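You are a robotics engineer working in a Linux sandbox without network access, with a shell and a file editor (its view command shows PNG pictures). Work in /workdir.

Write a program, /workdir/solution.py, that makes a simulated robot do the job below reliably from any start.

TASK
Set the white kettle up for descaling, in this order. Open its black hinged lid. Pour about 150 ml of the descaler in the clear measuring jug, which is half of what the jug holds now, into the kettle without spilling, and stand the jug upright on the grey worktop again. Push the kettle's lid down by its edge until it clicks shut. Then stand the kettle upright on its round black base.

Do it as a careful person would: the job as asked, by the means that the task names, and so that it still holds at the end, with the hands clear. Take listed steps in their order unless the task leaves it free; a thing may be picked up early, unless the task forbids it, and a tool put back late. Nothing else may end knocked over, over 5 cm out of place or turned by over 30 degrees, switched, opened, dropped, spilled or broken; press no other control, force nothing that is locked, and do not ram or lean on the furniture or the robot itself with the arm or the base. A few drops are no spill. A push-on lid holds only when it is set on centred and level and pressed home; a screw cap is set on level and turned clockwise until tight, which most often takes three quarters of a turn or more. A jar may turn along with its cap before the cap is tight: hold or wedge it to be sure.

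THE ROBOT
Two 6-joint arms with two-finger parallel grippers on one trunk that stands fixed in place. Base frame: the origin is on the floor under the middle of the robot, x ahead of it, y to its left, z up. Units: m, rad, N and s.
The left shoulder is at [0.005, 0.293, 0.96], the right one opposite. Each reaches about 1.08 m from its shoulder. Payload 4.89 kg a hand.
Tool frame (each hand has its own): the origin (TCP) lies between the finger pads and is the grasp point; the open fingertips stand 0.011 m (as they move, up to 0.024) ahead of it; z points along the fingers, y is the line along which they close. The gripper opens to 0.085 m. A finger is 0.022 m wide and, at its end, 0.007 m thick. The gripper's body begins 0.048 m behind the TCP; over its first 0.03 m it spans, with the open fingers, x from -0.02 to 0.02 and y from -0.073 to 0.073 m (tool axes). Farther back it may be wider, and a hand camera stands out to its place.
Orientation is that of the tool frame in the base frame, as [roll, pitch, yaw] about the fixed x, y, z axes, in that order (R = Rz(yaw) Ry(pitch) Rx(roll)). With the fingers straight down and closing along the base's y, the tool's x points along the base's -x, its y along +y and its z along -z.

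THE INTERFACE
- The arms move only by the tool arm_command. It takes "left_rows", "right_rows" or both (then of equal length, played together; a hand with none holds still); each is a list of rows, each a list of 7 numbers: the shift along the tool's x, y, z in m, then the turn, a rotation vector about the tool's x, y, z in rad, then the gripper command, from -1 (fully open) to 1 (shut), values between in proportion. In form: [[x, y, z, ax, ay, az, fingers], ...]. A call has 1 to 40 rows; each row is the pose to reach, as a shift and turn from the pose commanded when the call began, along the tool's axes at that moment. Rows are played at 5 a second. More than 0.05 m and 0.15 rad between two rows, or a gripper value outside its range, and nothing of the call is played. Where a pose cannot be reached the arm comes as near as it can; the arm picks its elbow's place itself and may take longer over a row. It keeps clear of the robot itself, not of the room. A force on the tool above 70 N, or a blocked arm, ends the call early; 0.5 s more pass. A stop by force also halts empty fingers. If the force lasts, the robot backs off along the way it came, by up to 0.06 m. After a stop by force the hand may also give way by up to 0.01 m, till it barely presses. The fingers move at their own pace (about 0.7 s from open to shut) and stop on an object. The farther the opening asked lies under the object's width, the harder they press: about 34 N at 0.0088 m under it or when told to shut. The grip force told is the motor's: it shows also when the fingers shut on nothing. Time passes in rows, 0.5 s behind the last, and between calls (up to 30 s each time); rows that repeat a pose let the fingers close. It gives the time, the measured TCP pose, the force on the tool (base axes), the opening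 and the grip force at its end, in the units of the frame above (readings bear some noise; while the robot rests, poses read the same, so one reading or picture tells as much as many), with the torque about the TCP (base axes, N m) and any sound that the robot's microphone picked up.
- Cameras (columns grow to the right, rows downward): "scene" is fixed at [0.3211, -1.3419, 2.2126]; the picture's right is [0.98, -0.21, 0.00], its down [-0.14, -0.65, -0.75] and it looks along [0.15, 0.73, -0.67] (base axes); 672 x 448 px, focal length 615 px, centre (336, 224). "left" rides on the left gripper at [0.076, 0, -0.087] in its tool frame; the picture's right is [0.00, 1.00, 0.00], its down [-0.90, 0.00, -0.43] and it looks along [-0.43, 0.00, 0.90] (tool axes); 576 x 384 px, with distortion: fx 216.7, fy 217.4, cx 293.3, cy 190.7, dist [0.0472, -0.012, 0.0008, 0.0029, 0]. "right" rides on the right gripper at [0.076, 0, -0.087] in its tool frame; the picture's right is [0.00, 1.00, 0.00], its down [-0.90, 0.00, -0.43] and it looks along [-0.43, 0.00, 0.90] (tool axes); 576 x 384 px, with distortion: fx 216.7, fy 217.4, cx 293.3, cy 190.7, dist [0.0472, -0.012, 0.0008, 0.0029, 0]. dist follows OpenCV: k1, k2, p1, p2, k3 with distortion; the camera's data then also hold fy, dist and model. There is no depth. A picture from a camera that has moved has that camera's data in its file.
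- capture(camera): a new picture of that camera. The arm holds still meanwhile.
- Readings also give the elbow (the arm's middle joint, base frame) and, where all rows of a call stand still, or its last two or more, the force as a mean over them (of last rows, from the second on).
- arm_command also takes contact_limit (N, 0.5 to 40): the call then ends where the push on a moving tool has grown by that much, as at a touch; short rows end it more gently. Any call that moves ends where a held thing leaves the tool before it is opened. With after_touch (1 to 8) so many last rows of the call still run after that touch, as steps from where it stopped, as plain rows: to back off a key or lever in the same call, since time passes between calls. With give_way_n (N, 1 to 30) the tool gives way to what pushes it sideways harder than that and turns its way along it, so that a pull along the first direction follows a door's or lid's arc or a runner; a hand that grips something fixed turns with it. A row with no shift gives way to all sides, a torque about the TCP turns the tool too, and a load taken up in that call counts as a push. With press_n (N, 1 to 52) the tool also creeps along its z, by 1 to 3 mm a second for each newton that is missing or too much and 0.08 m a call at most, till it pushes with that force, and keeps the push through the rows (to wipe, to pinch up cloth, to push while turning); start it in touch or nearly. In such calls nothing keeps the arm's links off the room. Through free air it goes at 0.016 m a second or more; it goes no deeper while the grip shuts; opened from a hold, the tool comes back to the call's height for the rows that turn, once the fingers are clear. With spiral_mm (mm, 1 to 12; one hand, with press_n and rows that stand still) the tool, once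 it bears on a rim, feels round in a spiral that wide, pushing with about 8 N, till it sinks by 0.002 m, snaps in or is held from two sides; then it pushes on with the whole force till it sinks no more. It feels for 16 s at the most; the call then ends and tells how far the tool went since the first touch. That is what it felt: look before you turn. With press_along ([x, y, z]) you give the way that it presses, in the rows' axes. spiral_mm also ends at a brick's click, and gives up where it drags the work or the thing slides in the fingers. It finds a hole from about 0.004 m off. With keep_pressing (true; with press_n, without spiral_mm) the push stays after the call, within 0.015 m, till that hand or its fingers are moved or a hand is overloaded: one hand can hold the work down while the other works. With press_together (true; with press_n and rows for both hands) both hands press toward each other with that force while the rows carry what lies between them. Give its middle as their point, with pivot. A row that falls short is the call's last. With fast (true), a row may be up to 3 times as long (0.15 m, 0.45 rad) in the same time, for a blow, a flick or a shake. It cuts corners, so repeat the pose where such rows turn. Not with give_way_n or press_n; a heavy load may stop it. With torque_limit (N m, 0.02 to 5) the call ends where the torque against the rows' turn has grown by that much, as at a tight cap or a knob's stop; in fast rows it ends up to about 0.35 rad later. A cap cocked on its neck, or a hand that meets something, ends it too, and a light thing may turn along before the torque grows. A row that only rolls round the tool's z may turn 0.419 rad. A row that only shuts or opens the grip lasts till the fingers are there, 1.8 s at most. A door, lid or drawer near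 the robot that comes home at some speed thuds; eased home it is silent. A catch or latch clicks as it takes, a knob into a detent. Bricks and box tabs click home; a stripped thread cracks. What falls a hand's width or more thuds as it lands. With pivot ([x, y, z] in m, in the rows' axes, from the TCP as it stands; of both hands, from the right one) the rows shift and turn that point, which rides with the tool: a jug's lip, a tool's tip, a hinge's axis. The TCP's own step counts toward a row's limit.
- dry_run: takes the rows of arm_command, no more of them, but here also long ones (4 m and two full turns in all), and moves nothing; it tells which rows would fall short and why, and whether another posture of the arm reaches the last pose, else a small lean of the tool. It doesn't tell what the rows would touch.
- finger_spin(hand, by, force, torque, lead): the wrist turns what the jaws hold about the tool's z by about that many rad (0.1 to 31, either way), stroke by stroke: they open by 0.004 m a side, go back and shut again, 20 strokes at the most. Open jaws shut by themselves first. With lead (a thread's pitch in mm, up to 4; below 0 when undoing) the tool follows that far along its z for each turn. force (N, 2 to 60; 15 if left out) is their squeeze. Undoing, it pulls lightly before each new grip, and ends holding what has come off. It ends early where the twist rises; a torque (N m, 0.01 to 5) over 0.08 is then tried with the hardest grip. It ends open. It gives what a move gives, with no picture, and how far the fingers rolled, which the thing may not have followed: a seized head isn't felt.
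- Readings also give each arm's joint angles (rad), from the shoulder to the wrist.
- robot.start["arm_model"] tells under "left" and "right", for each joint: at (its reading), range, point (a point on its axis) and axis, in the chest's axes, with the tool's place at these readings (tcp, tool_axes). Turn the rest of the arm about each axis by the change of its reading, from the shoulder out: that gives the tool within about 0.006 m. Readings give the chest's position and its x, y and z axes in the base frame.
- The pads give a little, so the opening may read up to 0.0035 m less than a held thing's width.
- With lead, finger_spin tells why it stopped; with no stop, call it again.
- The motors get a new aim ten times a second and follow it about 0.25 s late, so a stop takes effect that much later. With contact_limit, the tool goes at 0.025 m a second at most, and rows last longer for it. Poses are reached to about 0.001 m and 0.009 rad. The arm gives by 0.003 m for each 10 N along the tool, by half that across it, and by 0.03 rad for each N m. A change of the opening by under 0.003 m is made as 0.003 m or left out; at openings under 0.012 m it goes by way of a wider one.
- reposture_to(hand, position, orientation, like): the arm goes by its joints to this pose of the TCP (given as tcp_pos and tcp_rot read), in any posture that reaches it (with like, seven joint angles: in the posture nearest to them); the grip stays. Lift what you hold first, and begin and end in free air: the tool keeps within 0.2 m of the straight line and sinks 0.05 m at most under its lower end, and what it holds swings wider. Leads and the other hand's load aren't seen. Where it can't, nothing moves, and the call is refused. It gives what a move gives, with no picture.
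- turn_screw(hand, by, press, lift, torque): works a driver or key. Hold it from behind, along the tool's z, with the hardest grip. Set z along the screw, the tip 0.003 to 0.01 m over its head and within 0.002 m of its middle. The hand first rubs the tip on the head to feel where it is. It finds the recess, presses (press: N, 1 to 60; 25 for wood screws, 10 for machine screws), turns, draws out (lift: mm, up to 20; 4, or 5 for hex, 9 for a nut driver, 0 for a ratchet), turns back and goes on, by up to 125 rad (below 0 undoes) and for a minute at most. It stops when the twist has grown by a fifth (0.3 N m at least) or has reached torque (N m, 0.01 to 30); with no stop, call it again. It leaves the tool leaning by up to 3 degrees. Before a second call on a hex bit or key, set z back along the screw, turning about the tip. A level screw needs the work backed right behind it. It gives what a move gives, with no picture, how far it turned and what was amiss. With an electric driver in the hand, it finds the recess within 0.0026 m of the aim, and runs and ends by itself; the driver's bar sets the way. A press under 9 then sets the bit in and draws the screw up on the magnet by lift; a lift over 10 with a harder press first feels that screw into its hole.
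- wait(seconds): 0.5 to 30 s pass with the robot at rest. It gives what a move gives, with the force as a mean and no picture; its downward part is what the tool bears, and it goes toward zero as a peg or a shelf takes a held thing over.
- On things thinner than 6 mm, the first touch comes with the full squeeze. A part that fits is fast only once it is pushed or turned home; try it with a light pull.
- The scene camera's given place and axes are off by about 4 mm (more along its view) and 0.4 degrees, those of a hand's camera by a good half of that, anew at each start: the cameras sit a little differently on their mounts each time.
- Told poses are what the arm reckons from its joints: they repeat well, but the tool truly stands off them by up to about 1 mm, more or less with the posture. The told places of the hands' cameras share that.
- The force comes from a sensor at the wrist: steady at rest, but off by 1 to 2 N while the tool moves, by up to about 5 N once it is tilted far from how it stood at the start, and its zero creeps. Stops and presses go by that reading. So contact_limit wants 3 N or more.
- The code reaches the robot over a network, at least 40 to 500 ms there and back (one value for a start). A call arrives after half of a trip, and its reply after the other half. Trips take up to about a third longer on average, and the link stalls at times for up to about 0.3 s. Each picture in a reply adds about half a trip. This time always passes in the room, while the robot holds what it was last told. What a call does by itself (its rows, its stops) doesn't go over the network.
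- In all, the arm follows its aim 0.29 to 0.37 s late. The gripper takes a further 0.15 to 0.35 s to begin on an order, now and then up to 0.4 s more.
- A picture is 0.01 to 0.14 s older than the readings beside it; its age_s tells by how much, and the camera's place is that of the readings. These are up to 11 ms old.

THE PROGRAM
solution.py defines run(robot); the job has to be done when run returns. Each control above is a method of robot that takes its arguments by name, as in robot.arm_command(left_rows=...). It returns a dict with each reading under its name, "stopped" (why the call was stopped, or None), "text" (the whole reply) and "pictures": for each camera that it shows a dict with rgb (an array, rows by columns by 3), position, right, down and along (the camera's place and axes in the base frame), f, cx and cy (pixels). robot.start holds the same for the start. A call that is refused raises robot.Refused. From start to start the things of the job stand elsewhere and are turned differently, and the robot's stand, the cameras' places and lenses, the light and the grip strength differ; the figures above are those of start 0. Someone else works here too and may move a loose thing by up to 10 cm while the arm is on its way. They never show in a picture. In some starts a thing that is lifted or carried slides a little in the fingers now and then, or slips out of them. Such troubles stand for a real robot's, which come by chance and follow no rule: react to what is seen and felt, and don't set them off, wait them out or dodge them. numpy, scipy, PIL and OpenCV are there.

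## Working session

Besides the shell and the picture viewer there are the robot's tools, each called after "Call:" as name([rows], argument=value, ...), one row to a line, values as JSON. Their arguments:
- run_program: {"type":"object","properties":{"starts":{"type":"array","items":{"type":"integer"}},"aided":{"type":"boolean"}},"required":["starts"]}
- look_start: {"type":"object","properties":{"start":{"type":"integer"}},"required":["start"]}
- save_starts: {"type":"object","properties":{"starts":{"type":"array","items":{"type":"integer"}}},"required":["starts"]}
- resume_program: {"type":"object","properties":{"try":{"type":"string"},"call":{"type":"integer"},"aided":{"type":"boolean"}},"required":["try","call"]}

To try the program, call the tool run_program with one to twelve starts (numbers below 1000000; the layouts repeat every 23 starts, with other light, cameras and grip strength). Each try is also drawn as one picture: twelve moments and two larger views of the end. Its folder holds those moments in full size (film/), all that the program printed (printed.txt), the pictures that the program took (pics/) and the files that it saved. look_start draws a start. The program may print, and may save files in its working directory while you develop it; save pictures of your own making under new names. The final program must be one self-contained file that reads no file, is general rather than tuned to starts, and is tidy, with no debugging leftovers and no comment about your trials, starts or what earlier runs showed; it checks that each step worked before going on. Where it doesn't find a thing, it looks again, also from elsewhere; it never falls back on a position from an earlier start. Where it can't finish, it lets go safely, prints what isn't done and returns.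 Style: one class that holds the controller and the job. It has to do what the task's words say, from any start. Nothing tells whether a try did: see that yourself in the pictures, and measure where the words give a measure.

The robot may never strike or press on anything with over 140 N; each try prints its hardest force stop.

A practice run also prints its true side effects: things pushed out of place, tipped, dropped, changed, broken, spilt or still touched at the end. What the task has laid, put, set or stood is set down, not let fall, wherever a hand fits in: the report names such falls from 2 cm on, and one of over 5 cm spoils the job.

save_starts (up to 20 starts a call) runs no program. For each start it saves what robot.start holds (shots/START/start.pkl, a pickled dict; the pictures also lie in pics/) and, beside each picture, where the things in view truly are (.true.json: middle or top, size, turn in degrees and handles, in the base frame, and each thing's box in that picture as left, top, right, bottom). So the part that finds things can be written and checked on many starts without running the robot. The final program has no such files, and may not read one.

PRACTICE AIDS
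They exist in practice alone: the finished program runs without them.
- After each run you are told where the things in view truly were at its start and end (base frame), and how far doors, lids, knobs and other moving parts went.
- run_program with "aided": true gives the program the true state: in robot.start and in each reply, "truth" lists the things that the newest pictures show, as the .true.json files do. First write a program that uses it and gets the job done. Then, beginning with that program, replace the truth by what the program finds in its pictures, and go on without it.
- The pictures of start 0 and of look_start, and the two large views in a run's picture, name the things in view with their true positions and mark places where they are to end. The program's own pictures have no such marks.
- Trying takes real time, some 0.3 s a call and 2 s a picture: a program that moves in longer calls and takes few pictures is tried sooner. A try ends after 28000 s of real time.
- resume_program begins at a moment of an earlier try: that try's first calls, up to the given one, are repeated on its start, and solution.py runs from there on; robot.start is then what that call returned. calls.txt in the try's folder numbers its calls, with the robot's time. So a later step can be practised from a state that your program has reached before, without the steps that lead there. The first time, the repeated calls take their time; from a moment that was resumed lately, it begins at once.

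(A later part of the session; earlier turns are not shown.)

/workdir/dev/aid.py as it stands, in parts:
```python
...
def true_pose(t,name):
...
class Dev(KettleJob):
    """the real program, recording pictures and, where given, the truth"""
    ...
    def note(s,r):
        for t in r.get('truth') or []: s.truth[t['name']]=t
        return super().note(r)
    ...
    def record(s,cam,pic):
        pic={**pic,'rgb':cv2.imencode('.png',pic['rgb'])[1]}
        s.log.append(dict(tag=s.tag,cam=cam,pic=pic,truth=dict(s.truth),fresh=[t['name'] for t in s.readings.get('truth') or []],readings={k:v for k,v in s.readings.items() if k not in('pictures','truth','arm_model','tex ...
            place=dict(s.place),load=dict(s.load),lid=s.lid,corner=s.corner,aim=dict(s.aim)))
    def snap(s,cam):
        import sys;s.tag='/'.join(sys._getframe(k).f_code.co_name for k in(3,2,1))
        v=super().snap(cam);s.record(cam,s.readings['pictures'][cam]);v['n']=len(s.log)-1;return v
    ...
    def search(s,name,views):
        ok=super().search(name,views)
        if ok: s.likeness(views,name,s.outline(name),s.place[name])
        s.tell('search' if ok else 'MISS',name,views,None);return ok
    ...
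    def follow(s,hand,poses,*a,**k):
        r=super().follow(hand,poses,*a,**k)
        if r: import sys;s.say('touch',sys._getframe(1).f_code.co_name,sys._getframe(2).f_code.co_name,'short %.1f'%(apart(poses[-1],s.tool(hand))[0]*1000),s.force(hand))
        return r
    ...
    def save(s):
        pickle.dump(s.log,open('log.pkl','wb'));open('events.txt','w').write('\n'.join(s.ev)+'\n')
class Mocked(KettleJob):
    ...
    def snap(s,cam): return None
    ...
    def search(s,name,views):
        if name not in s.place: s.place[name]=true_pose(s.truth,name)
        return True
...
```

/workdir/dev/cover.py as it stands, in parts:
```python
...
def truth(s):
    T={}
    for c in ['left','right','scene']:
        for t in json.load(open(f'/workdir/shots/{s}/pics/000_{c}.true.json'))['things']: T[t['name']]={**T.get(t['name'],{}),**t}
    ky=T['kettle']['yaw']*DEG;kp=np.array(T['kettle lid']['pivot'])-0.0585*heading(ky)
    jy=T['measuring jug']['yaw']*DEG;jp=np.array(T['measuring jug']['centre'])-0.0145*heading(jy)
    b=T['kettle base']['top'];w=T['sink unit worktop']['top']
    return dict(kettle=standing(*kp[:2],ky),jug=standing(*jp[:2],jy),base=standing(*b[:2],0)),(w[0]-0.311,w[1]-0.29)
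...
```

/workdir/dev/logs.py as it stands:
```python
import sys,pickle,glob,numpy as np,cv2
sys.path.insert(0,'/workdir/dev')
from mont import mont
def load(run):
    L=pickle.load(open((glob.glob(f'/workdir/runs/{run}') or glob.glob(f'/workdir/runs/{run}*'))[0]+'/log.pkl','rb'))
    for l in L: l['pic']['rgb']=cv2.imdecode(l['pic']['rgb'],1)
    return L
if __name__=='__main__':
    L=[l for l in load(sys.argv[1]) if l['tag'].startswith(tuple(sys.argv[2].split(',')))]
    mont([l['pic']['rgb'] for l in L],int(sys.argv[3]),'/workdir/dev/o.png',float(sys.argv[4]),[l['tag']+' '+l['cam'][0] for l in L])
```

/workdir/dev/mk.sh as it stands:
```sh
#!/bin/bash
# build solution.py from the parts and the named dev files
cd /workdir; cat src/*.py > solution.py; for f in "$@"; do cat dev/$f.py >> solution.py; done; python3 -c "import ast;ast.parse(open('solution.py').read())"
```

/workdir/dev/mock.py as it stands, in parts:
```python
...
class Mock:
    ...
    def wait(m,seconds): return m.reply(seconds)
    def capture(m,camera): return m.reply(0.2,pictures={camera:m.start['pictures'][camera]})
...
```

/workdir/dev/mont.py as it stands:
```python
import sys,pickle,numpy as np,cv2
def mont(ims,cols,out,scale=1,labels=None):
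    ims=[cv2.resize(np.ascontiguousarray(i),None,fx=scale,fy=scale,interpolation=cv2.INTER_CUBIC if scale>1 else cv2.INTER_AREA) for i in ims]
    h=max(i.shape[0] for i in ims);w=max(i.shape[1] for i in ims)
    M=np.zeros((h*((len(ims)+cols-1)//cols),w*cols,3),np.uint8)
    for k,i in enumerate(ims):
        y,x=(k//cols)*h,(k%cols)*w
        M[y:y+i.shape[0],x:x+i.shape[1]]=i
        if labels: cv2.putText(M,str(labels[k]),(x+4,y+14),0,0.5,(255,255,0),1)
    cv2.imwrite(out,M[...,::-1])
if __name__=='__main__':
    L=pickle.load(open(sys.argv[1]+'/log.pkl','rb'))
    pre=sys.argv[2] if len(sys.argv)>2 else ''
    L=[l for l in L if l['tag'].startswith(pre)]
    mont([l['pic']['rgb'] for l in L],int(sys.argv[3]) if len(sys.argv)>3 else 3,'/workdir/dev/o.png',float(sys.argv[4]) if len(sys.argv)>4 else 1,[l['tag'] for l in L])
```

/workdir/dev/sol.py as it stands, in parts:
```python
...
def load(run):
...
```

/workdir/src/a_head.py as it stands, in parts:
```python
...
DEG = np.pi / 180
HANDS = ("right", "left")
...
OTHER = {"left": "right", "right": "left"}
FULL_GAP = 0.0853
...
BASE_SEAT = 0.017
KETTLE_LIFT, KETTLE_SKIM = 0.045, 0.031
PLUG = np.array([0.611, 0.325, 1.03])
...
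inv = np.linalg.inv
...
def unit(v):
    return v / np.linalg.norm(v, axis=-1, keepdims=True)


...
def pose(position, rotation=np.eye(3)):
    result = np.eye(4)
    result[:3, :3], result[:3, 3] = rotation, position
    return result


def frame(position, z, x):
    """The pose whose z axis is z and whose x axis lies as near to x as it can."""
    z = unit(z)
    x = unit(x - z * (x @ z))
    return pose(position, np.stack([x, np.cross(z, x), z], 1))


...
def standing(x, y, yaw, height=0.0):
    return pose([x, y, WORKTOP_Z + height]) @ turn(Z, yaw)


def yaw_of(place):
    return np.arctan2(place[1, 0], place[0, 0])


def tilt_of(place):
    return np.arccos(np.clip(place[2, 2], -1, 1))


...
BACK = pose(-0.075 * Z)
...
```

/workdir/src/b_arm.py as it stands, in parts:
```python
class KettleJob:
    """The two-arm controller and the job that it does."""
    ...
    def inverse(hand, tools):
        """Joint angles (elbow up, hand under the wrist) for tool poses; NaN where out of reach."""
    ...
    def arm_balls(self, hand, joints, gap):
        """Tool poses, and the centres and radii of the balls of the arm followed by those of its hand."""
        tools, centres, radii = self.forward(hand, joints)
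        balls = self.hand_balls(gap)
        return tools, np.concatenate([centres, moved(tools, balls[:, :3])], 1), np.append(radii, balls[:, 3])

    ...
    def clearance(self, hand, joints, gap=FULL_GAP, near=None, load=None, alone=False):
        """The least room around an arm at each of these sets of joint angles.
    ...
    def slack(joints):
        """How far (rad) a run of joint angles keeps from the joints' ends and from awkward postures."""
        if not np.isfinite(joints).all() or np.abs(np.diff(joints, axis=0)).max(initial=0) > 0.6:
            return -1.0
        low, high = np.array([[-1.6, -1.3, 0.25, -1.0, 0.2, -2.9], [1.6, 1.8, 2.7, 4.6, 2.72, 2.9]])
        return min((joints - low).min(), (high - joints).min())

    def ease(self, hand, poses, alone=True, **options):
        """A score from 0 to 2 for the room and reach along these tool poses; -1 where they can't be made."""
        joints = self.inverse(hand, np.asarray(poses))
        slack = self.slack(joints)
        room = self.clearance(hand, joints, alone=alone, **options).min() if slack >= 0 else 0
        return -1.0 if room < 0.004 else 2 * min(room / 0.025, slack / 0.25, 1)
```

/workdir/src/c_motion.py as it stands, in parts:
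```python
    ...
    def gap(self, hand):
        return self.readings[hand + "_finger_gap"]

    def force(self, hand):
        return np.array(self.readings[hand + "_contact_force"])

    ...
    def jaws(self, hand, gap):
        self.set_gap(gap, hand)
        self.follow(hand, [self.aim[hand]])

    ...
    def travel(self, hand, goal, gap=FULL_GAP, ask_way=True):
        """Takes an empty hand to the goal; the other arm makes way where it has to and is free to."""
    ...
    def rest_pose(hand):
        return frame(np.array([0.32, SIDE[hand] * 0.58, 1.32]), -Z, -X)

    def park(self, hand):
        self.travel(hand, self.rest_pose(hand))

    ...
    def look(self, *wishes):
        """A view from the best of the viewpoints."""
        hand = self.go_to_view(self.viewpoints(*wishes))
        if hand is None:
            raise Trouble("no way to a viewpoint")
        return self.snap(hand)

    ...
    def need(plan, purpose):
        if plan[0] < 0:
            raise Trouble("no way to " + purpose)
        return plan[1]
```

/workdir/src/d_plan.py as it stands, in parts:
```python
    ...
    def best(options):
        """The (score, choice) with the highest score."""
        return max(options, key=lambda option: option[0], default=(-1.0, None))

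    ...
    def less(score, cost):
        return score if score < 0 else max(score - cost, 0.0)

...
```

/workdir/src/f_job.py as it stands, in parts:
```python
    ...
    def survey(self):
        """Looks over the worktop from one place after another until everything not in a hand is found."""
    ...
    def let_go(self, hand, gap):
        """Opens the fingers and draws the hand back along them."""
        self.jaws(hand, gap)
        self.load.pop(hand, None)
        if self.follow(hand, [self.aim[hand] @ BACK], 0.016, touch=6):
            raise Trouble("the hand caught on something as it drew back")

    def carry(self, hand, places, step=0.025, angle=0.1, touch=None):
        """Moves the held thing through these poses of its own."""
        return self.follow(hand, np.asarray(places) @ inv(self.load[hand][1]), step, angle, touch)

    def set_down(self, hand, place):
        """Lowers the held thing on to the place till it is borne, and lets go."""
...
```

View /workdir/dev/o.png

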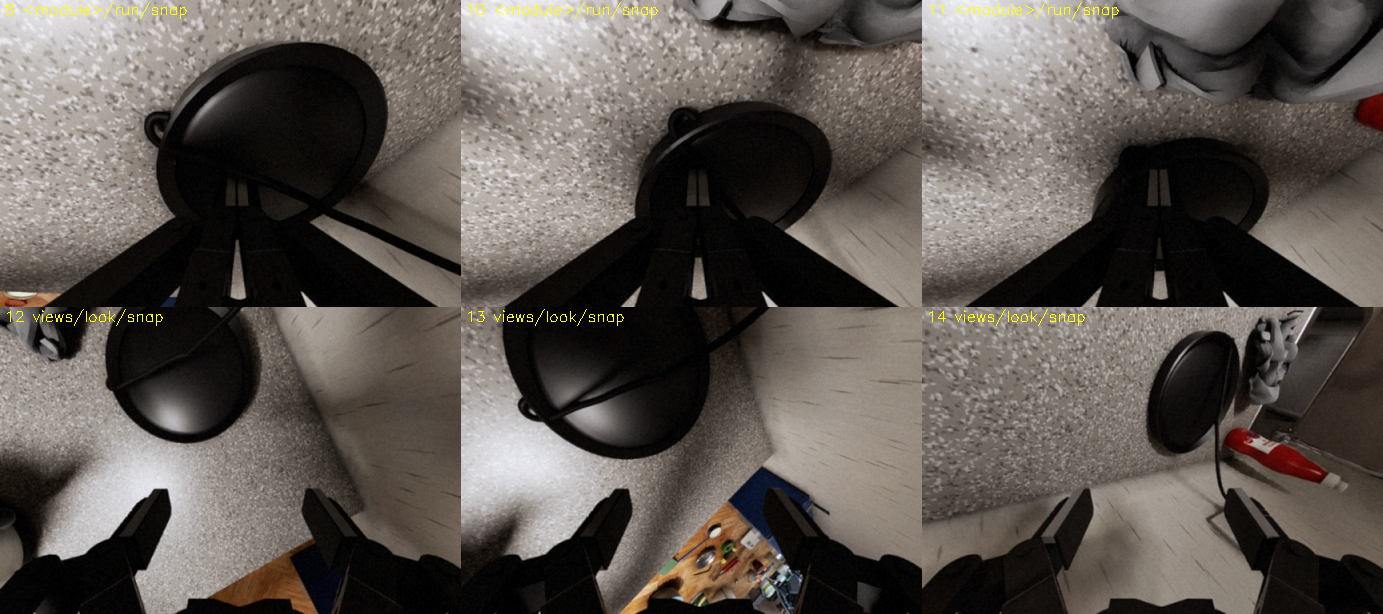

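```bash
cd /workdir; python3 - <<'E'
import cv2,numpy as np
ims=[cv2.imread('runs/%s/film.png'%r)[600:] for r in ['026_start7','026_start16','025_start13','025_start16']]
cv2.imwrite('dev/o.png',np.vstack(ims))
E
cat runs/026_start7/printed.txt | head -20; cat runs/026_start13/printed.txt | head
```

```text
base [0.856, -0.039, 0.921] -180.0 plug {'name': 'kettle plug', 'centre': [0.949, 0.06, 1.08], 'size': [0.036, 0.04, 0.043], 'yaw': -90.0, 'tilt': 90, 'foot_top_z': [1.06, 1.1]} corner [ 0.339 -0.263]
exit -90 plug 53 off -143
touch True 0.9477 [-0.6 -0.5  1.4]
[-0.4 -0.5  0. ]
gap 0.0 [-0.1  0.   0.9]
gap 0.0 [-0.8  1.   2.4] [0.865, -0.056, 0.921] -162.0 0
Traceback (most recent call last):
  File "solution.py", line 1443, in run
    s.follow(hand,part,0.008,0.08);s.snap(hand);t=s.truth['kettle base'];print('gap',s.gap(hand),s.force(hand),t.get('top') or t['centre'],t['yaw'],t.get('tilt'))
    ~~~~~~~~^^^^^^^^^^^^^^^^^^^^^^
  File "solution.py", line 1359, in follow
    r=super().follow(hand,poses,*a,**k)
  File "solution.py", line 423, in follow
    raise Trouble(f"the {hand} arm didn't get there: {stopped or 'it fell short'}")
RuntimeError: the right arm didn't get there: stopped in row 12 (right hand): the force on the tool passed its limit at 76 N (the readings are from after the stop); the commanded pose is now the measured one
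base [0.85, -0.078, 0.921] 101.0 plug {'name': 'kettle plug', 'centre': [0.949, 0.01, 1.08], 'size': [0.036, 0.04, 0.043], 'yaw': -90.0, 'tilt': 90, 'foot_top_z': [1.06, 1.1]} corner [ 0.337 -0.317]
exit 191 plug 49 off 142
touch True 0.948 [0.2 0.7 0.9]
[-0.1  0.6 -0.3]
gap 0.0055 [-0.1  0.2  1.9]
gap 0.0035 [ 0.5 -2.2  6.7] [0.857, -0.086, 0.921] 64.0 0
Traceback (most recent call last):
```

View /workdir/dev/o.png

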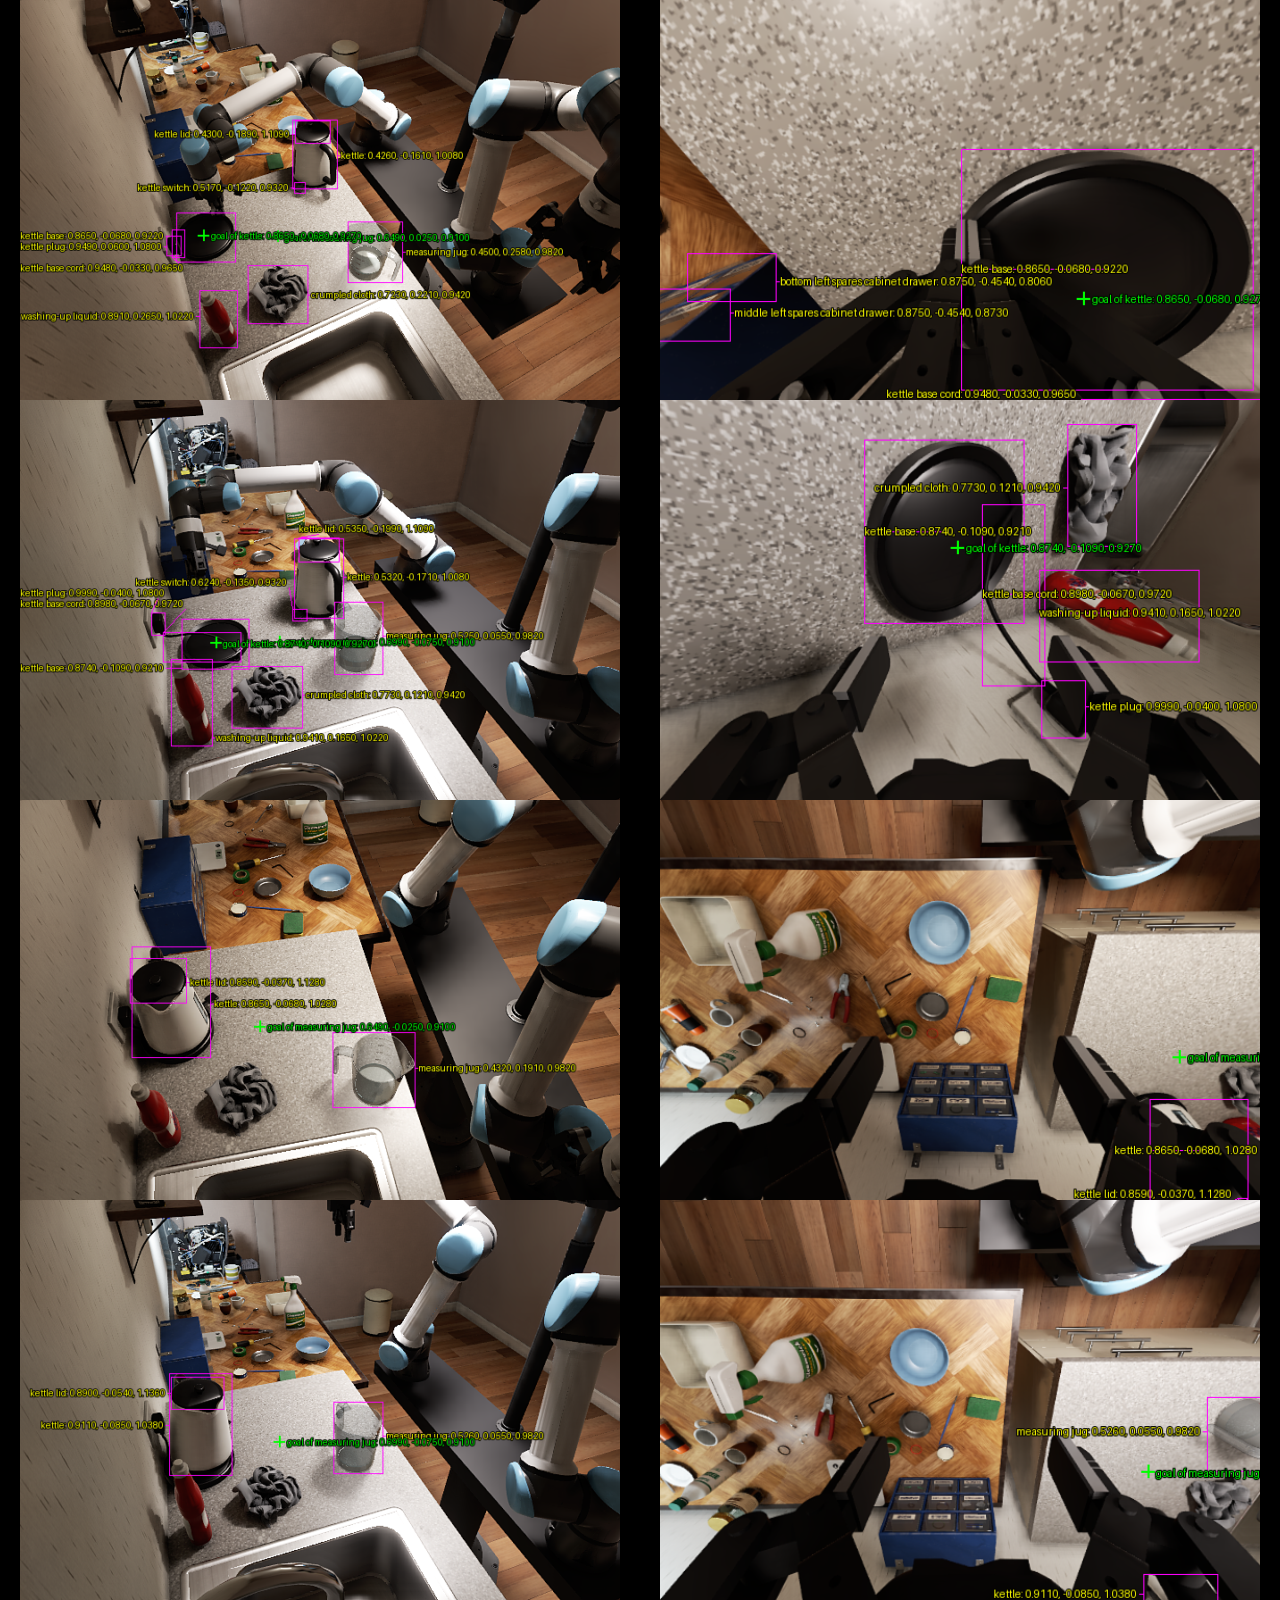

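```bash
cd /workdir; cat > solution.py <<'E'
def run(robot):
    pass
E
tail -4 runs/026_start7/calls.txt; tail -3 runs/027_start13/calls.txt; sed -n 30,48p runs/027_start13/calls.txt | tr '\n' ';'
```

```text
22 63.9 s capture
23 67.8 s arm_command
24 68.3 s capture
25 73.2 s arm_command
107 339.8 s arm_command
108 340.1 s capture
109 342.8 s arm_command
30 89.9 s capture;31 90.5 s capture;32 100.8 s arm_command;33 101.0 s capture;34 101.6 s capture;35 104.8 s arm_command;36 105.1 s capture;37 105.7 s capture;38 110.0 s arm_command;39 110.3 s capture;40 110.9 s capture;41 114.5 s arm_command;42 114.8 s capture;43 115.5 s capture;44 123.5 s arm_command;45 127.6 s arm_command;46 128.9 s arm_command;47 131.3 s arm_command;48 134.6 s arm_command;
```

Call:
resume_program(try="026_start7", call=25)

```text
start 7: the program ran to its end; ended at 73 s after 0 calls; force stops 1, the hardest at 76 N; side effects: kettle base was pushed out of place; kettle base is still touched; picture: runs/031_start7/film.png
truly, at the start (base frame, m): kettle lid middle [0.43, -0.189, 1.109], turned to -0.0 degrees (shut 0.0, open 82.0); measuring jug middle [0.45, 0.258, 0.982], turned 116.0 degrees; kettle middle [0.426, -0.161, 1.008], turned 99.0 degrees; sink unit worktop top [0.649, 0.025, 0.91], turned -90.0 degrees; kettle base top [0.856, -0.039, 0.927], turned 90.0 degrees; kettle switch middle [0.517, -0.122, 0.932], turned to -0.0 degrees (shut 0.0, open 14.0)
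truly, at the end (base frame, m): kettle lid middle [0.43, -0.189, 1.109], turned to -0.0 degrees (shut 0.0, open 82.0); measuring jug middle [0.45, 0.258, 0.982], turned 116.0 degrees; kettle middle [0.426, -0.161, 1.008], turned 99.0 degrees; sink unit worktop top [0.649, 0.025, 0.91], turned -90.0 degrees; kettle base top [0.865, -0.068, 0.927], turned 127.0 degrees; kettle base middle [0.865, -0.068, 0.922], turned -143.0 degrees; kettle base cord middle [0.948, -0.033, 0.965]; kettle plug middle [0.949, 0.06, 1.08], turned -90.0 degrees; kettle switch middle [0.517, -0.122, 0.932], turned to -0.0 degrees (shut 0.0, open 14.0); top sink unit drawer middle [0.586, 0.005, 0.779], slid to 0.0 (shut 0.0, open 0.475); micro switch middle [0.836, -0.431, 0.864], turned -112.0 degrees; aa battery middle [0.852, -0.455, 0.933], turned -90.0 degrees; top left spares cabinet drawer middle [0.875, -0.454, 0.941], slid to 0.0 (shut 0.0, open 0.117); crumpled cloth middle [0.723, 0.221, 0.942], turned -150.0 degrees; middle left spares cabinet drawer middle [0.875, -0.454, 0.873], slid to 0.0 (shut 0.0, open 0.117); micro switch middle [0.832, -0.48, 0.864], turned -77.0 degrees
truly, parts that move: kettle lid turns from 0 (shut) to 82 (open) degrees: -0 at the start, -0 to -0 on the way, -0 at the end; kettle switch turns from 0 (shut) to 14 (open) degrees: -0 at the start, -0 to -0 on the way, -0 at the end; top sink unit drawer slides from 0 (shut) to 475 (open) mm: 0 at the start, 0 to 0 on the way, 0 at the end; top left spares cabinet drawer slides from 0 (shut) to 117 (open) mm: 0 at the start, 0 to 0 on the way, 0 at the end; middle left spares cabinet drawer slides from 0 (shut) to 117 (open) mm: 0 at the start, 0 to 0 on the way, 0 at the end; bottom left spares cabinet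 drawer slides from 0 (shut) to 117 (open) mm: 0 at the start, 0 to 0 on the way, 0 at the end; second sink unit drawer slides from 0 (shut) to 475 (open) mm: 0 at the start, 0 to 0 on the way, 0 at the end
```

Call:
resume_program(try="027_start13", call=105)

```text
start 13: the program ran to its end; ended at 330 s after 0 calls; force stops 0; side effects: kettle is still touched; picture: runs/032_start13/film.png
truly, at the start (base frame, m): kettle lid middle [0.436, -0.038, 1.109], turned to -0.0 degrees (shut 0.0, open 82.0); measuring jug middle [0.431, 0.192, 0.982], turned -23.0 degrees; kettle middle [0.464, -0.039, 1.008], turned -1.0 degrees; sink unit worktop top [0.649, -0.025, 0.91], turned -90.0 degrees; kettle base top [0.85, -0.078, 0.927], turned 11.0 degrees; kettle switch middle [0.487, -0.136, 0.932], turned to -0.0 degrees (shut 0.0, open 14.0)
truly, at the end (base frame, m): kettle lid middle [0.848, -0.057, 1.138], turned to -0.0 degrees (shut 0.0, open 82.0); measuring jug middle [0.431, 0.192, 0.982], turned -23.0 degrees; kettle middle [0.834, -0.031, 1.038], turned 121.0 degrees; sink unit worktop top [0.649, -0.025, 0.91], turned -90.0 degrees; kettle base top [0.872, -0.08, 0.927], turned 42.0 degrees; kettle plug middle [0.949, 0.01, 1.08], turned -90.0 degrees; crumpled cloth middle [0.723, 0.171, 0.942], turned -150.0 degrees; kettle base cord middle [0.899, -0.091, 0.973]; kettle base middle [0.872, -0.08, 0.921], turned 132.0 degrees; washing-up liquid middle [0.891, 0.215, 1.022], turned -80.0 degrees; top sink unit drawer middle [0.586, -0.045, 0.779], slid to 0.0 (shut 0.0, open 0.475); tap spout middle [0.811, 0.56, 1.182], turned to 0.0 degrees (shut 0.0, open 60.0); tap lever middle [0.889, 0.501, 0.982], turned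 to -0.0 degrees (shut 0.0, open 40.0)
truly, parts that move: kettle lid turns from 0 (shut) to 82 (open) degrees: -0 at the start, -0 to -0 on the way, -0 at the end; kettle switch turns from 0 (shut) to 14 (open) degrees: -0 at the start, -0 to -0 on the way, 0 at the end; top sink unit drawer slides from 0 (shut) to 475 (open) mm: 0 at the start, 0 to 0 on the way, 0 at the end; second sink unit drawer slides from 0 (shut) to 475 (open) mm: 0 at the start, 0 to 0 on the way, 0 at the end; tap spout turns from 0 (shut) to 60 (open) degrees: 0 at the start, 0 to 0 on the way, 0 at the end; tap lever turns from 0 (shut) to 40 (open) degrees: -0 at the start, -0 to -0 on the way, -0 at the end; top left spares cabinet drawer slides from 0 (shut) to 117 (open) mm: 0 at the start, 0 to 0 on the way, 0 at the end
```

```bash
cd /workdir; cat > dev/x6.py <<'E'
class Res(Dev):
    def find_mount(s,*a): return np.eye(4)
def resumed(robot):
    r=robot.wait(seconds=0.5);r['pictures']={h:None for h in HANDS};robot.start=r;s=Res(robot)
    for h in HANDS: s.fingers[h]=1.0 if s.readings[h+'_gripper_force']>5 else 1-2*s.gap(h)/FULL_GAP
    return s
def run(robot):
    s=resumed(robot);hand='right'
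    def see():
        s.snap('left');s.snap('right');s.note(robot.capture(camera='scene'));t=s.truth['kettle base'];K=true_pose(s.truth,'kettle');B=true_pose(s.truth,'base')
        print('base',t.get('top') or t['centre'],t['yaw']+90*('top' in t),'cord',s.truth.get('kettle base cord',{}).get('centre'),'kettle off',((K-B)[:3,3]*1000).round(),'tilt %.1f'%(tilt_of(K)/DEG),s.force(hand));return K,B
    try:
        for k in range(4):
            K,B=see();s.load[hand]='kettle',inv(s.aim[hand])@K
            s.carry(hand,[standing(*B[:2,3],yaw_of(K),KETTLE_SKIM)],0.01,0.05,12)
        K,B=see();s.load[hand]='kettle',inv(s.aim[hand])@K
        s.set_down(hand,standing(*B[:2,3],yaw_of(K),BASE_SEAT));see()
    finally: s.save()
E
dev/mk.sh aid x6
```

```text
(no output)
```

Call:
resume_program(try="027_start13", call=105, aided=true)

```text
start 13: the program ran to its end; ended at 356 s after 27 calls; force stops 0; side effects: kettle base cord was pushed out of place; picture: runs/033_start13/film.png
truly, at the start (base frame, m): kettle lid middle [0.436, -0.038, 1.109], turned to -0.0 degrees (shut 0.0, open 82.0); measuring jug middle [0.431, 0.192, 0.982], turned -23.0 degrees; kettle middle [0.464, -0.039, 1.008], turned -1.0 degrees; sink unit worktop top [0.649, -0.025, 0.91], turned -90.0 degrees; kettle base top [0.85, -0.078, 0.927], turned 11.0 degrees; kettle switch middle [0.487, -0.136, 0.932], turned to -0.0 degrees (shut 0.0, open 14.0)
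truly, at the end (base frame, m): kettle lid middle [0.868, -0.112, 1.125], turned to -0.0 degrees (shut 0.0, open 82.0); measuring jug middle [0.431, 0.192, 0.982], turned -23.0 degrees; kettle middle [0.854, -0.088, 1.024], turned 122.0 degrees; sink unit worktop top [0.649, -0.025, 0.91], turned -90.0 degrees; kettle base middle [0.872, -0.113, 0.921], turned -179.0 degrees; kettle plug middle [0.949, 0.01, 1.08], turned -90.0 degrees; kettle switch middle [0.924, -0.017, 0.948], turned to 0.0 degrees (shut 0.0, open 14.0); kettle base cord middle [0.934, -0.101, 0.977]; washing-up liquid middle [0.891, 0.215, 1.022], turned -80.0 degrees; crumpled cloth middle [0.723, 0.171, 0.942], turned -150.0 degrees
truly, parts that move: kettle lid turns from 0 (shut) to 82 (open) degrees: -0 at the start, -0 to -0 on the way, -0 at the end; kettle switch turns from 0 (shut) to 14 (open) degrees: -0 at the start, -0 to -0 on the way, 0 at the end; tap lever turns from 0 (shut) to 40 (open) degrees: -0 at the start, -0 to -0 on the way, -0 at the end
base [0.872, -0.08, 0.921] 132.0 cord [0.899, -0.091, 0.973] kettle off [-25.  26.  30.] tilt 0.9 [ -0.5  -1.5 -13.5]
base [0.872, -0.091, 0.921] 158.0 cord [0.923, -0.099, 0.976] kettle off [-3. 14. 25.] tilt 1.8 [ -2.5  -0.5 -13.6]
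base [0.872, -0.097, 0.921] 166.0 cord [0.929, -0.102, 0.979] kettle off [-1. 11. 27.] tilt 1.9 [ -2.4   0.1 -14. ]
base [0.872, -0.104, 0.921] 171.0 cord [0.932, -0.104, 0.98] kettle off [ 1.  9. 28.] tilt 0.7 [ -1.9  -0.1 -14.2]
base [0.872, -0.109, 0.921] 176.0 cord [0.934, -0.104, 0.981] kettle off [ 0.  7. 29.] tilt 0.7 [ -1.8   0.3 -13.8]
base [0.872, -0.113, 0.921] -179.0 cord [0.934, -0.101, 0.977] kettle off [-3.  0. 16.] tilt 0.3 [ 0.7 -2.8 -0.5]
```

```bash
cd /workdir; cat > dev/x7.py <<'E'
def run(robot):
    s=Dev(robot)
    for c,p in robot.start['pictures'].items(): s.tag='start';s.record(c,p)
    def tell():
        t=s.truth['kettle base'];print('base',t.get('top') or t['centre'],t['yaw']+90*('top' in t),'cord',s.truth.get('kettle base cord',{}).get('centre'))
    def views():
        b=s.place['base'][:3,3]
        V=[s.look(list(HANDS),b+0.02*Z,np.array(bs)*DEG,el,(0.25,0.3)) for bs,el in[((180,150,210),(86,78)),((110,130),(45,55)),((-110,-130),(45,55))]]
        s.search('base',V);tell()
    try:
        s.survey();tell()
        along,passing=s.cord;B=s.place['base'];root=np.arctan2(*-along[1::-1]);aside=np.cross(Z,along);O=[]
        for hand,flip,lag in itertools.product(HANDS,(1,-1),(45,60,75)):
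            grip=frame(np.array([0.085,0,0.0155]),-Z-0.4*X,flip*Y)@pose(-0.024*Z)
            P=np.array([pose(k*0.02*aside)@standing(*B[:2,3],root+(k*100-lag)*DEG)@grip for k in np.linspace(0,1,13)])
            O.append((s.less(s.ease(hand,[P[0]@BACK,*P,P[-1]@BACK],gap=0.035,near='base'),abs(lag-45)/200),(hand,P)))
        print([round(float(o[0]),1) for o in O])
        hand,P=s.need(s.best(O),'turn')
        s.park(OTHER[hand]);s.travel(hand,P[0]@BACK,0.035);s.snap(hand)
        print(s.follow(hand,P[:1],0.016,touch=6));s.snap(hand);s.jaws(hand,0);s.snap(hand);print('gap',s.gap(hand),s.force(hand))
        for part in P[:5],P[5:9],P[9:]:
            s.follow(hand,part,0.008,0.08);s.snap(hand);print('gap',s.gap(hand),s.force(hand),end=' ');tell()
        s.let_go(hand,0.035);views()
    finally: s.save()
E
dev/mk.sh aid x7
```

```text
(no output)
```

Call:
run_program(starts=[13,16], aided=true)

```text
start 13: the program crashed; ended at 21 s after 9 calls; force stops 0; side effects: none; picture: runs/034_start13/film.png
truly, at the start (base frame, m): kettle lid middle [0.436, -0.038, 1.109], turned to -0.0 degrees (shut 0.0, open 82.0); measuring jug middle [0.431, 0.192, 0.982], turned -23.0 degrees; kettle middle [0.464, -0.039, 1.008], turned -1.0 degrees; sink unit worktop top [0.649, -0.025, 0.91], turned -90.0 degrees; kettle base top [0.85, -0.078, 0.927], turned 11.0 degrees; kettle switch middle [0.487, -0.136, 0.932], turned to -0.0 degrees (shut 0.0, open 14.0)
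truly, at the end (base frame, m): kettle lid middle [0.436, -0.038, 1.109], turned to -0.0 degrees (shut 0.0, open 82.0); measuring jug middle [0.431, 0.192, 0.982], turned -23.0 degrees; kettle middle [0.464, -0.039, 1.008], turned -1.0 degrees; sink unit worktop top [0.649, -0.025, 0.91], turned -90.0 degrees; kettle base top [0.85, -0.078, 0.927], turned 11.0 degrees; kettle switch middle [0.487, -0.136, 0.932], turned to -0.0 degrees (shut 0.0, open 14.0); kettle base cord middle [0.854, -0.068, 0.975]
truly, parts that move: kettle lid turns from 0 (shut) to 82 (open) degrees: -0 at the start, -0 to -0 on the way, -0 at the end; kettle switch turns from 0 (shut) to 14 (open) degrees: -0 at the start, -0 to -0 on the way, -0 at the end
base [0.85, -0.078, 0.927] 101.0 cord [0.854, -0.068, 0.975]
[-1.0, -1.0, -1.0, -1.0, -1.0, -1.0, -1.0, -1.0, -1.0, -1.0, -1.0, -1.0]
Traceback (most recent call last):
  File "solution.py", line 1481, in run
    hand,P=s.need(s.best(O),'turn')
           ~~~~~~^^^^^^^^^^^^^^^^^^
  File "solution.py", line 572, in need
    raise Trouble("no way to " + purpose)
RuntimeError: no way to turn

start 16: the program crashed; ended at 21 s after 9 calls; force stops 0; side effects: none; picture: runs/034_start16/film.png
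truly, at the start (base frame, m): kettle lid middle [0.535, -0.199, 1.109], turned to -0.0 degrees (shut 0.0, open 82.0); measuring jug middle [0.525, 0.055, 0.982], turned -86.0 degrees; kettle middle [0.532, -0.171, 1.008], turned 97.0 degrees; sink unit worktop top [0.699, -0.075, 0.91], turned -90.0 degrees; kettle base top [0.876, -0.101, 0.927], turned -2.0 degrees
truly, at the end (base frame, m): kettle lid middle [0.535, -0.199, 1.109], turned to -0.0 degrees (shut 0.0, open 82.0); measuring jug middle [0.525, 0.055, 0.982], turned -86.0 degrees; kettle middle [0.532, -0.171, 1.008], turned 97.0 degrees; sink unit worktop top [0.699, -0.075, 0.91], turned -90.0 degrees; kettle base top [0.876, -0.101, 0.927], turned -2.0 degrees; kettle switch middle [0.624, -0.135, 0.932], turned to -0.0 degrees (shut 0.0, open 14.0); kettle base cord middle [0.885, -0.094, 0.975]; box of wood screws middle [0.911, -0.42, 1.506], turned -90.0 degrees
truly, parts that move: kettle lid turns from 0 (shut) to 82 (open) degrees: -0 at the start, -0 to -0 on the way, -0 at the end; kettle switch turns from 0 (shut) to 14 (open) degrees: -0 at the start, -0 to -0 on the way, -0 at the end
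base [0.876, -0.101, 0.927] 88.0 cord [0.885, -0.094, 0.975]
[-1.0, -1.0, -1.0, -1.0, -1.0, -1.0, -1.0, -1.0, -1.0, -1.0, -1.0, -1.0]
Traceback (most recent call last):
  File "solution.py", line 1481, in run
    hand,P=s.need(s.best(O),'turn')
           ~~~~~~^^^^^^^^^^^^^^^^^^
  File "solution.py", line 572, in need
    raise Trouble("no way to " + purpose)
RuntimeError: no way to turn
```

```bash
cd /workdir; cat > /tmp/t.py <<'E'
import sys;sys.path.insert(0,'/workdir/dev')
from sol import *
for run in ['029_start13','029_start16']:
    L=load(run);l=L[-1];s=KettleJob.__new__(KettleJob);s.readings=l['readings'];s.load={};s.lid=0;s.reserved={};s.parked={}
    for hand in HANDS:
        _, c, r = s.arm_balls(hand, s.inverse(hand, s.rest_pose(hand)[None]), FULL_GAP);s.parked[hand]=c[0],r
    s.place={n:true_pose(l['truth'],n) for n in('base','kettle','jug')};w=l['truth']['sink unit worktop']['top'];s.corner=(w[0]-0.311,w[1]-0.29)
    B=s.place['base']
    print(run,np.arange(100,320,15))
    for lean in 0.25,0.4:
      for hand in HANDS:
        for flip in 1,-1:
            grip=frame(np.array([0.085,0,0.0155]),-Z-lean*X,flip*Y)@pose(-0.024*Z);out=[]
            for a in np.arange(100,320,15)*DEG:
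                j=s.inverse(hand,(standing(*B[:2,3],a)@grip)[None]);out.append('%4d'%(s.clearance(hand,j,gap=0.035,near='base',alone=True)[0]*1000) if s.slack(j)>0 else '   x')
            print(lean,hand[0],'%2d'%flip,''.join(out))
E
python3 /tmp/t.py
```

```text
029_start13 [100 115 130 145 160 175 190 205 220 235 250 265 280 295 310]
0.25 r  1    x  14  14  14  14  14  14  14  14  14  14   x   x -48   x
0.25 r -1    x   x  14  14  14  14  14  14  14  14  14  14  14  -9   x
0.25 l  1   14  14  14  14  14  14  14  14   x   x   x   x   x   x   x
0.25 l -1  -11  14  14  14  14  14  14  14   x   x   x   x   x   x   x
0.4 r  1    x  10  10   3 -12   2  10  10  10  10  10   x   x -55   x
0.4 r -1    x   x  10   3 -12   2  10  10  10  10  10  10  10 -24   x
0.4 l  1   10  10  10  10  10 -15 -13  10   x   x   x   x   x   x   x
0.4 l -1    0  10  10  10  10 -15 -13  10   x   x   x   x   x   x   x
029_start16 [100 115 130 145 160 175 190 205 220 235 250 265 280 295 310]
0.25 r  1    x -19  10  14  14   7  -7  -7   7  14  14   x   x   x   x
0.25 r -1    x   x  10  14  14   7  -7  -7   7  14  14  14  14   x   x
0.25 l  1   11   5  11  14  14  14  14   x   x   x   x   x   x   x   x
0.25 l -1   11   5  11  14  14  14  14   x   x   x   x   x   x   x   x
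0.4 r  1    x -27  -1   9  -4 -20 -43 -41 -21  10  10   x   x   x   x
0.4 r -1    x   x  -1   9  -4 -20 -43 -41 -21  10  10  10  10   x   x
0.4 l  1   -2  -6  -1  10  10  10  10   5   x   x   x   x   x   x   x
0.4 l -1   -2  -6  -1  10  10  10  10   5   x   x   x   x   x   x   x
```

```bash
cd /workdir; python3 - <<'E'
s=open('dev/x7.py').read()
s=s.replace("for hand,flip,lag in itertools.product(HANDS,(1,-1),(45,60,75)):","for hand,flip,way,lag,span in itertools.product(HANDS,(1,-1),(1,-1),(-30,30,45,60,75),(90,75)):")
s=s.replace("-Z-0.4*X","-Z-0.25*X").replace("pose(k*0.02*aside)@standing(*B[:2,3],root+(k*100-lag)*DEG)","pose(way*k*0.015*aside)@standing(*B[:2,3],root+way*(k*span-lag)*DEG)")
s=s.replace("abs(lag-45)/200),(hand,P)))","(90-span)/100),(hand,P,(flip,way,lag,span))))").replace("print([round(float(o[0]),1) for o in O])","print([(round(float(o[0]),1),o[1][0][0],*o[1][2]) for o in O if o[0]>=0])").replace("hand,P=s.need","hand,P,_=s.need")
open('dev/x7.py','w').write(s)
t=open('/tmp/t.py').read().split("    print(run,np")[0]
body=s.split("s.survey();tell()\n")[1].split("        hand,P,_=")[0]
open('/tmp/t2.py','w').write(t+"    s.cord=(unit((np.append(s.corner,0)+PLUG-B[:3,3])*[1,1,0]),0*X)\n    if 1:\n"+body)
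E
python3 /tmp/t2.py; dev/mk.sh aid x7
```

```text
[(1.0, 'r', 1, 1, 45, 75), (1.2, 'r', 1, 1, 60, 90), (1.0, 'r', 1, 1, 60, 75), (1.2, 'r', 1, 1, 75, 90), (1.0, 'r', 1, 1, 75, 75), (1.2, 'r', 1, -1, 30, 90), (1.0, 'r', 1, -1, 30, 75), (1.2, 'r', -1, 1, 30, 90), (1.0, 'r', -1, 1, 30, 75), (1.2, 'r', -1, 1, 45, 90), (1.0, 'r', -1, 1, 45, 75), (1.2, 'r', -1, 1, 60, 90), (1.0, 'r', -1, 1, 60, 75), (1.2, 'r', -1, 1, 75, 90), (1.0, 'r', -1, 1, 75, 75), (1.2, 'r', -1, -1, 30, 90), (1.0, 'r', -1, -1, 30, 75), (1.2, 'r', -1, -1, 45, 90), (1.0, 'r', -1, -1, 45, 75), (1.2, 'r', -1, -1, 60, 90), (1.0, 'r', -1, -1, 60, 75), (1.1, 'l', 1, -1, -30, 90), (0.9, 'l', 1, -1, -30, 75), (0.8, 'l', -1, -1, -30, 75)]
[]
```

```bash
cd /workdir; sed -i 's/for lean in 0.25,0.4:/for lean in 0.1,0.17,0.25:/; s/j=s.inverse(hand,(standing(\*B\[:2,3\],a)@grip)\[None\])/T=standing(*B[:2,3],a)@grip;j=s.inverse(hand,np.array([T,T@BACK]))/; s/alone=True)\[0\]\*1000/alone=True).min()*1000/; s/np.arange(100,320,15)/np.arange(80,300,10)/g; s/for run in \[.029_start13.,/for run in [/' /tmp/t.py; python3 /tmp/t.py
```

```text
029_start16 [ 80  90 100 110 120 130 140 150 160 170 180 190 200 210 220 230 240 250 260 270 280 290]
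0.1 r  1    x   x   x   x   x  15  18  18  18  18  18  18  18  18  18  18  18  18  18   x   x   x
0.1 r -1    x   x   x   x   x  15  18  18  18  18  18  18  18  18  18  18  18  18  18  18  11   x
0.1 l  1    x   x   x   x  18  18  18  18  18  18   x   x   x   x   x   x   x   x   x   x   x   x
0.1 l -1    x   x   x   x  18  18  18  18  18  18   x   x   x   x   x   x   x   x   x   x   x   x
0.17 r  1    x   x   x   x   x  12  16  16  16  16  16  13  11  16  16  16  16  16   x   x   x   x
0.17 r -1    x   x   x   x   x  12  16  16  16  16  16  13  11  16  16  16  16  16  16  16  16   x
0.17 l  1    x   x   x  12  12  16  16  16  16  16  16   x   x   x   x   x   x   x   x   x   x   x
0.17 l -1    x   x   x  12  12  16  16  16  16  16  16   x   x   x   x   x   x   x   x   x   x   x
0.25 r  1    x   x   x   x   x  10  14  14  14  14   0  -7  -9  -4   7  14  14  14   x   x   x   x
0.25 r -1    x   x   x   x   x  10  14  14  14  14   0  -7  -9  -4   7  14  14  14  14  14  14   x
0.25 l  1    x   x  11   5   5  11  14  14  14  14  14  14   x   x   x   x   x   x   x   x   x   x
0.25 l -1    x   x  11   5   5  11  14  14  14  14  14  14   x   x   x   x   x   x   x   x   x   x
```

```bash
cd /workdir; python3 - <<'E'
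s=open('dev/x7.py').read()
s=s.replace("for hand,flip,way,lag,span in itertools.product(HANDS,(1,-1),(1,-1),(-30,30,45,60,75),(90,75)):","for hand,flip,way,lag,span,lean in itertools.product(HANDS,(1,-1),(1,),(45,60,75),(100,),(0.25,0.15)):")
s=s.replace("-Z-0.25*X","-Z-lean*X").replace("(90-span)/100)","5*(0.25-lean))").replace("(flip,way,lag,span)","(flip,lag,lean)").replace("0.085,0,0.0155","0.085,0,0.016")
open('dev/x7.py','w').write(s)
t=open('/tmp/t2.py').read().split("    if 1:\n")[0]
body=s.split("s.survey();tell()\n")[1].split("        hand,P,_=")[0]
open('/tmp/t2.py','w').write(t+"    if 1:\n"+body)
E
python3 /tmp/t2.py; dev/mk.sh aid x7
```

```text
[(0.0, 'r', 1, 60, 0.15), (1.2, 'r', 1, 75, 0.25), (0.9, 'r', 1, 75, 0.15), (1.2, 'r', -1, 45, 0.25), (0.9, 'r', -1, 45, 0.15), (1.2, 'r', -1, 60, 0.25), (0.9, 'r', -1, 60, 0.15), (1.2, 'r', -1, 75, 0.25), (0.9, 'r', -1, 75, 0.15)]
[(0.9, 'r', 1, 60, 0.15), (0.8, 'r', 1, 75, 0.15), (0.9, 'r', -1, 45, 0.15), (0.9, 'r', -1, 60, 0.15), (0.5, 'r', -1, 75, 0.15)]
```

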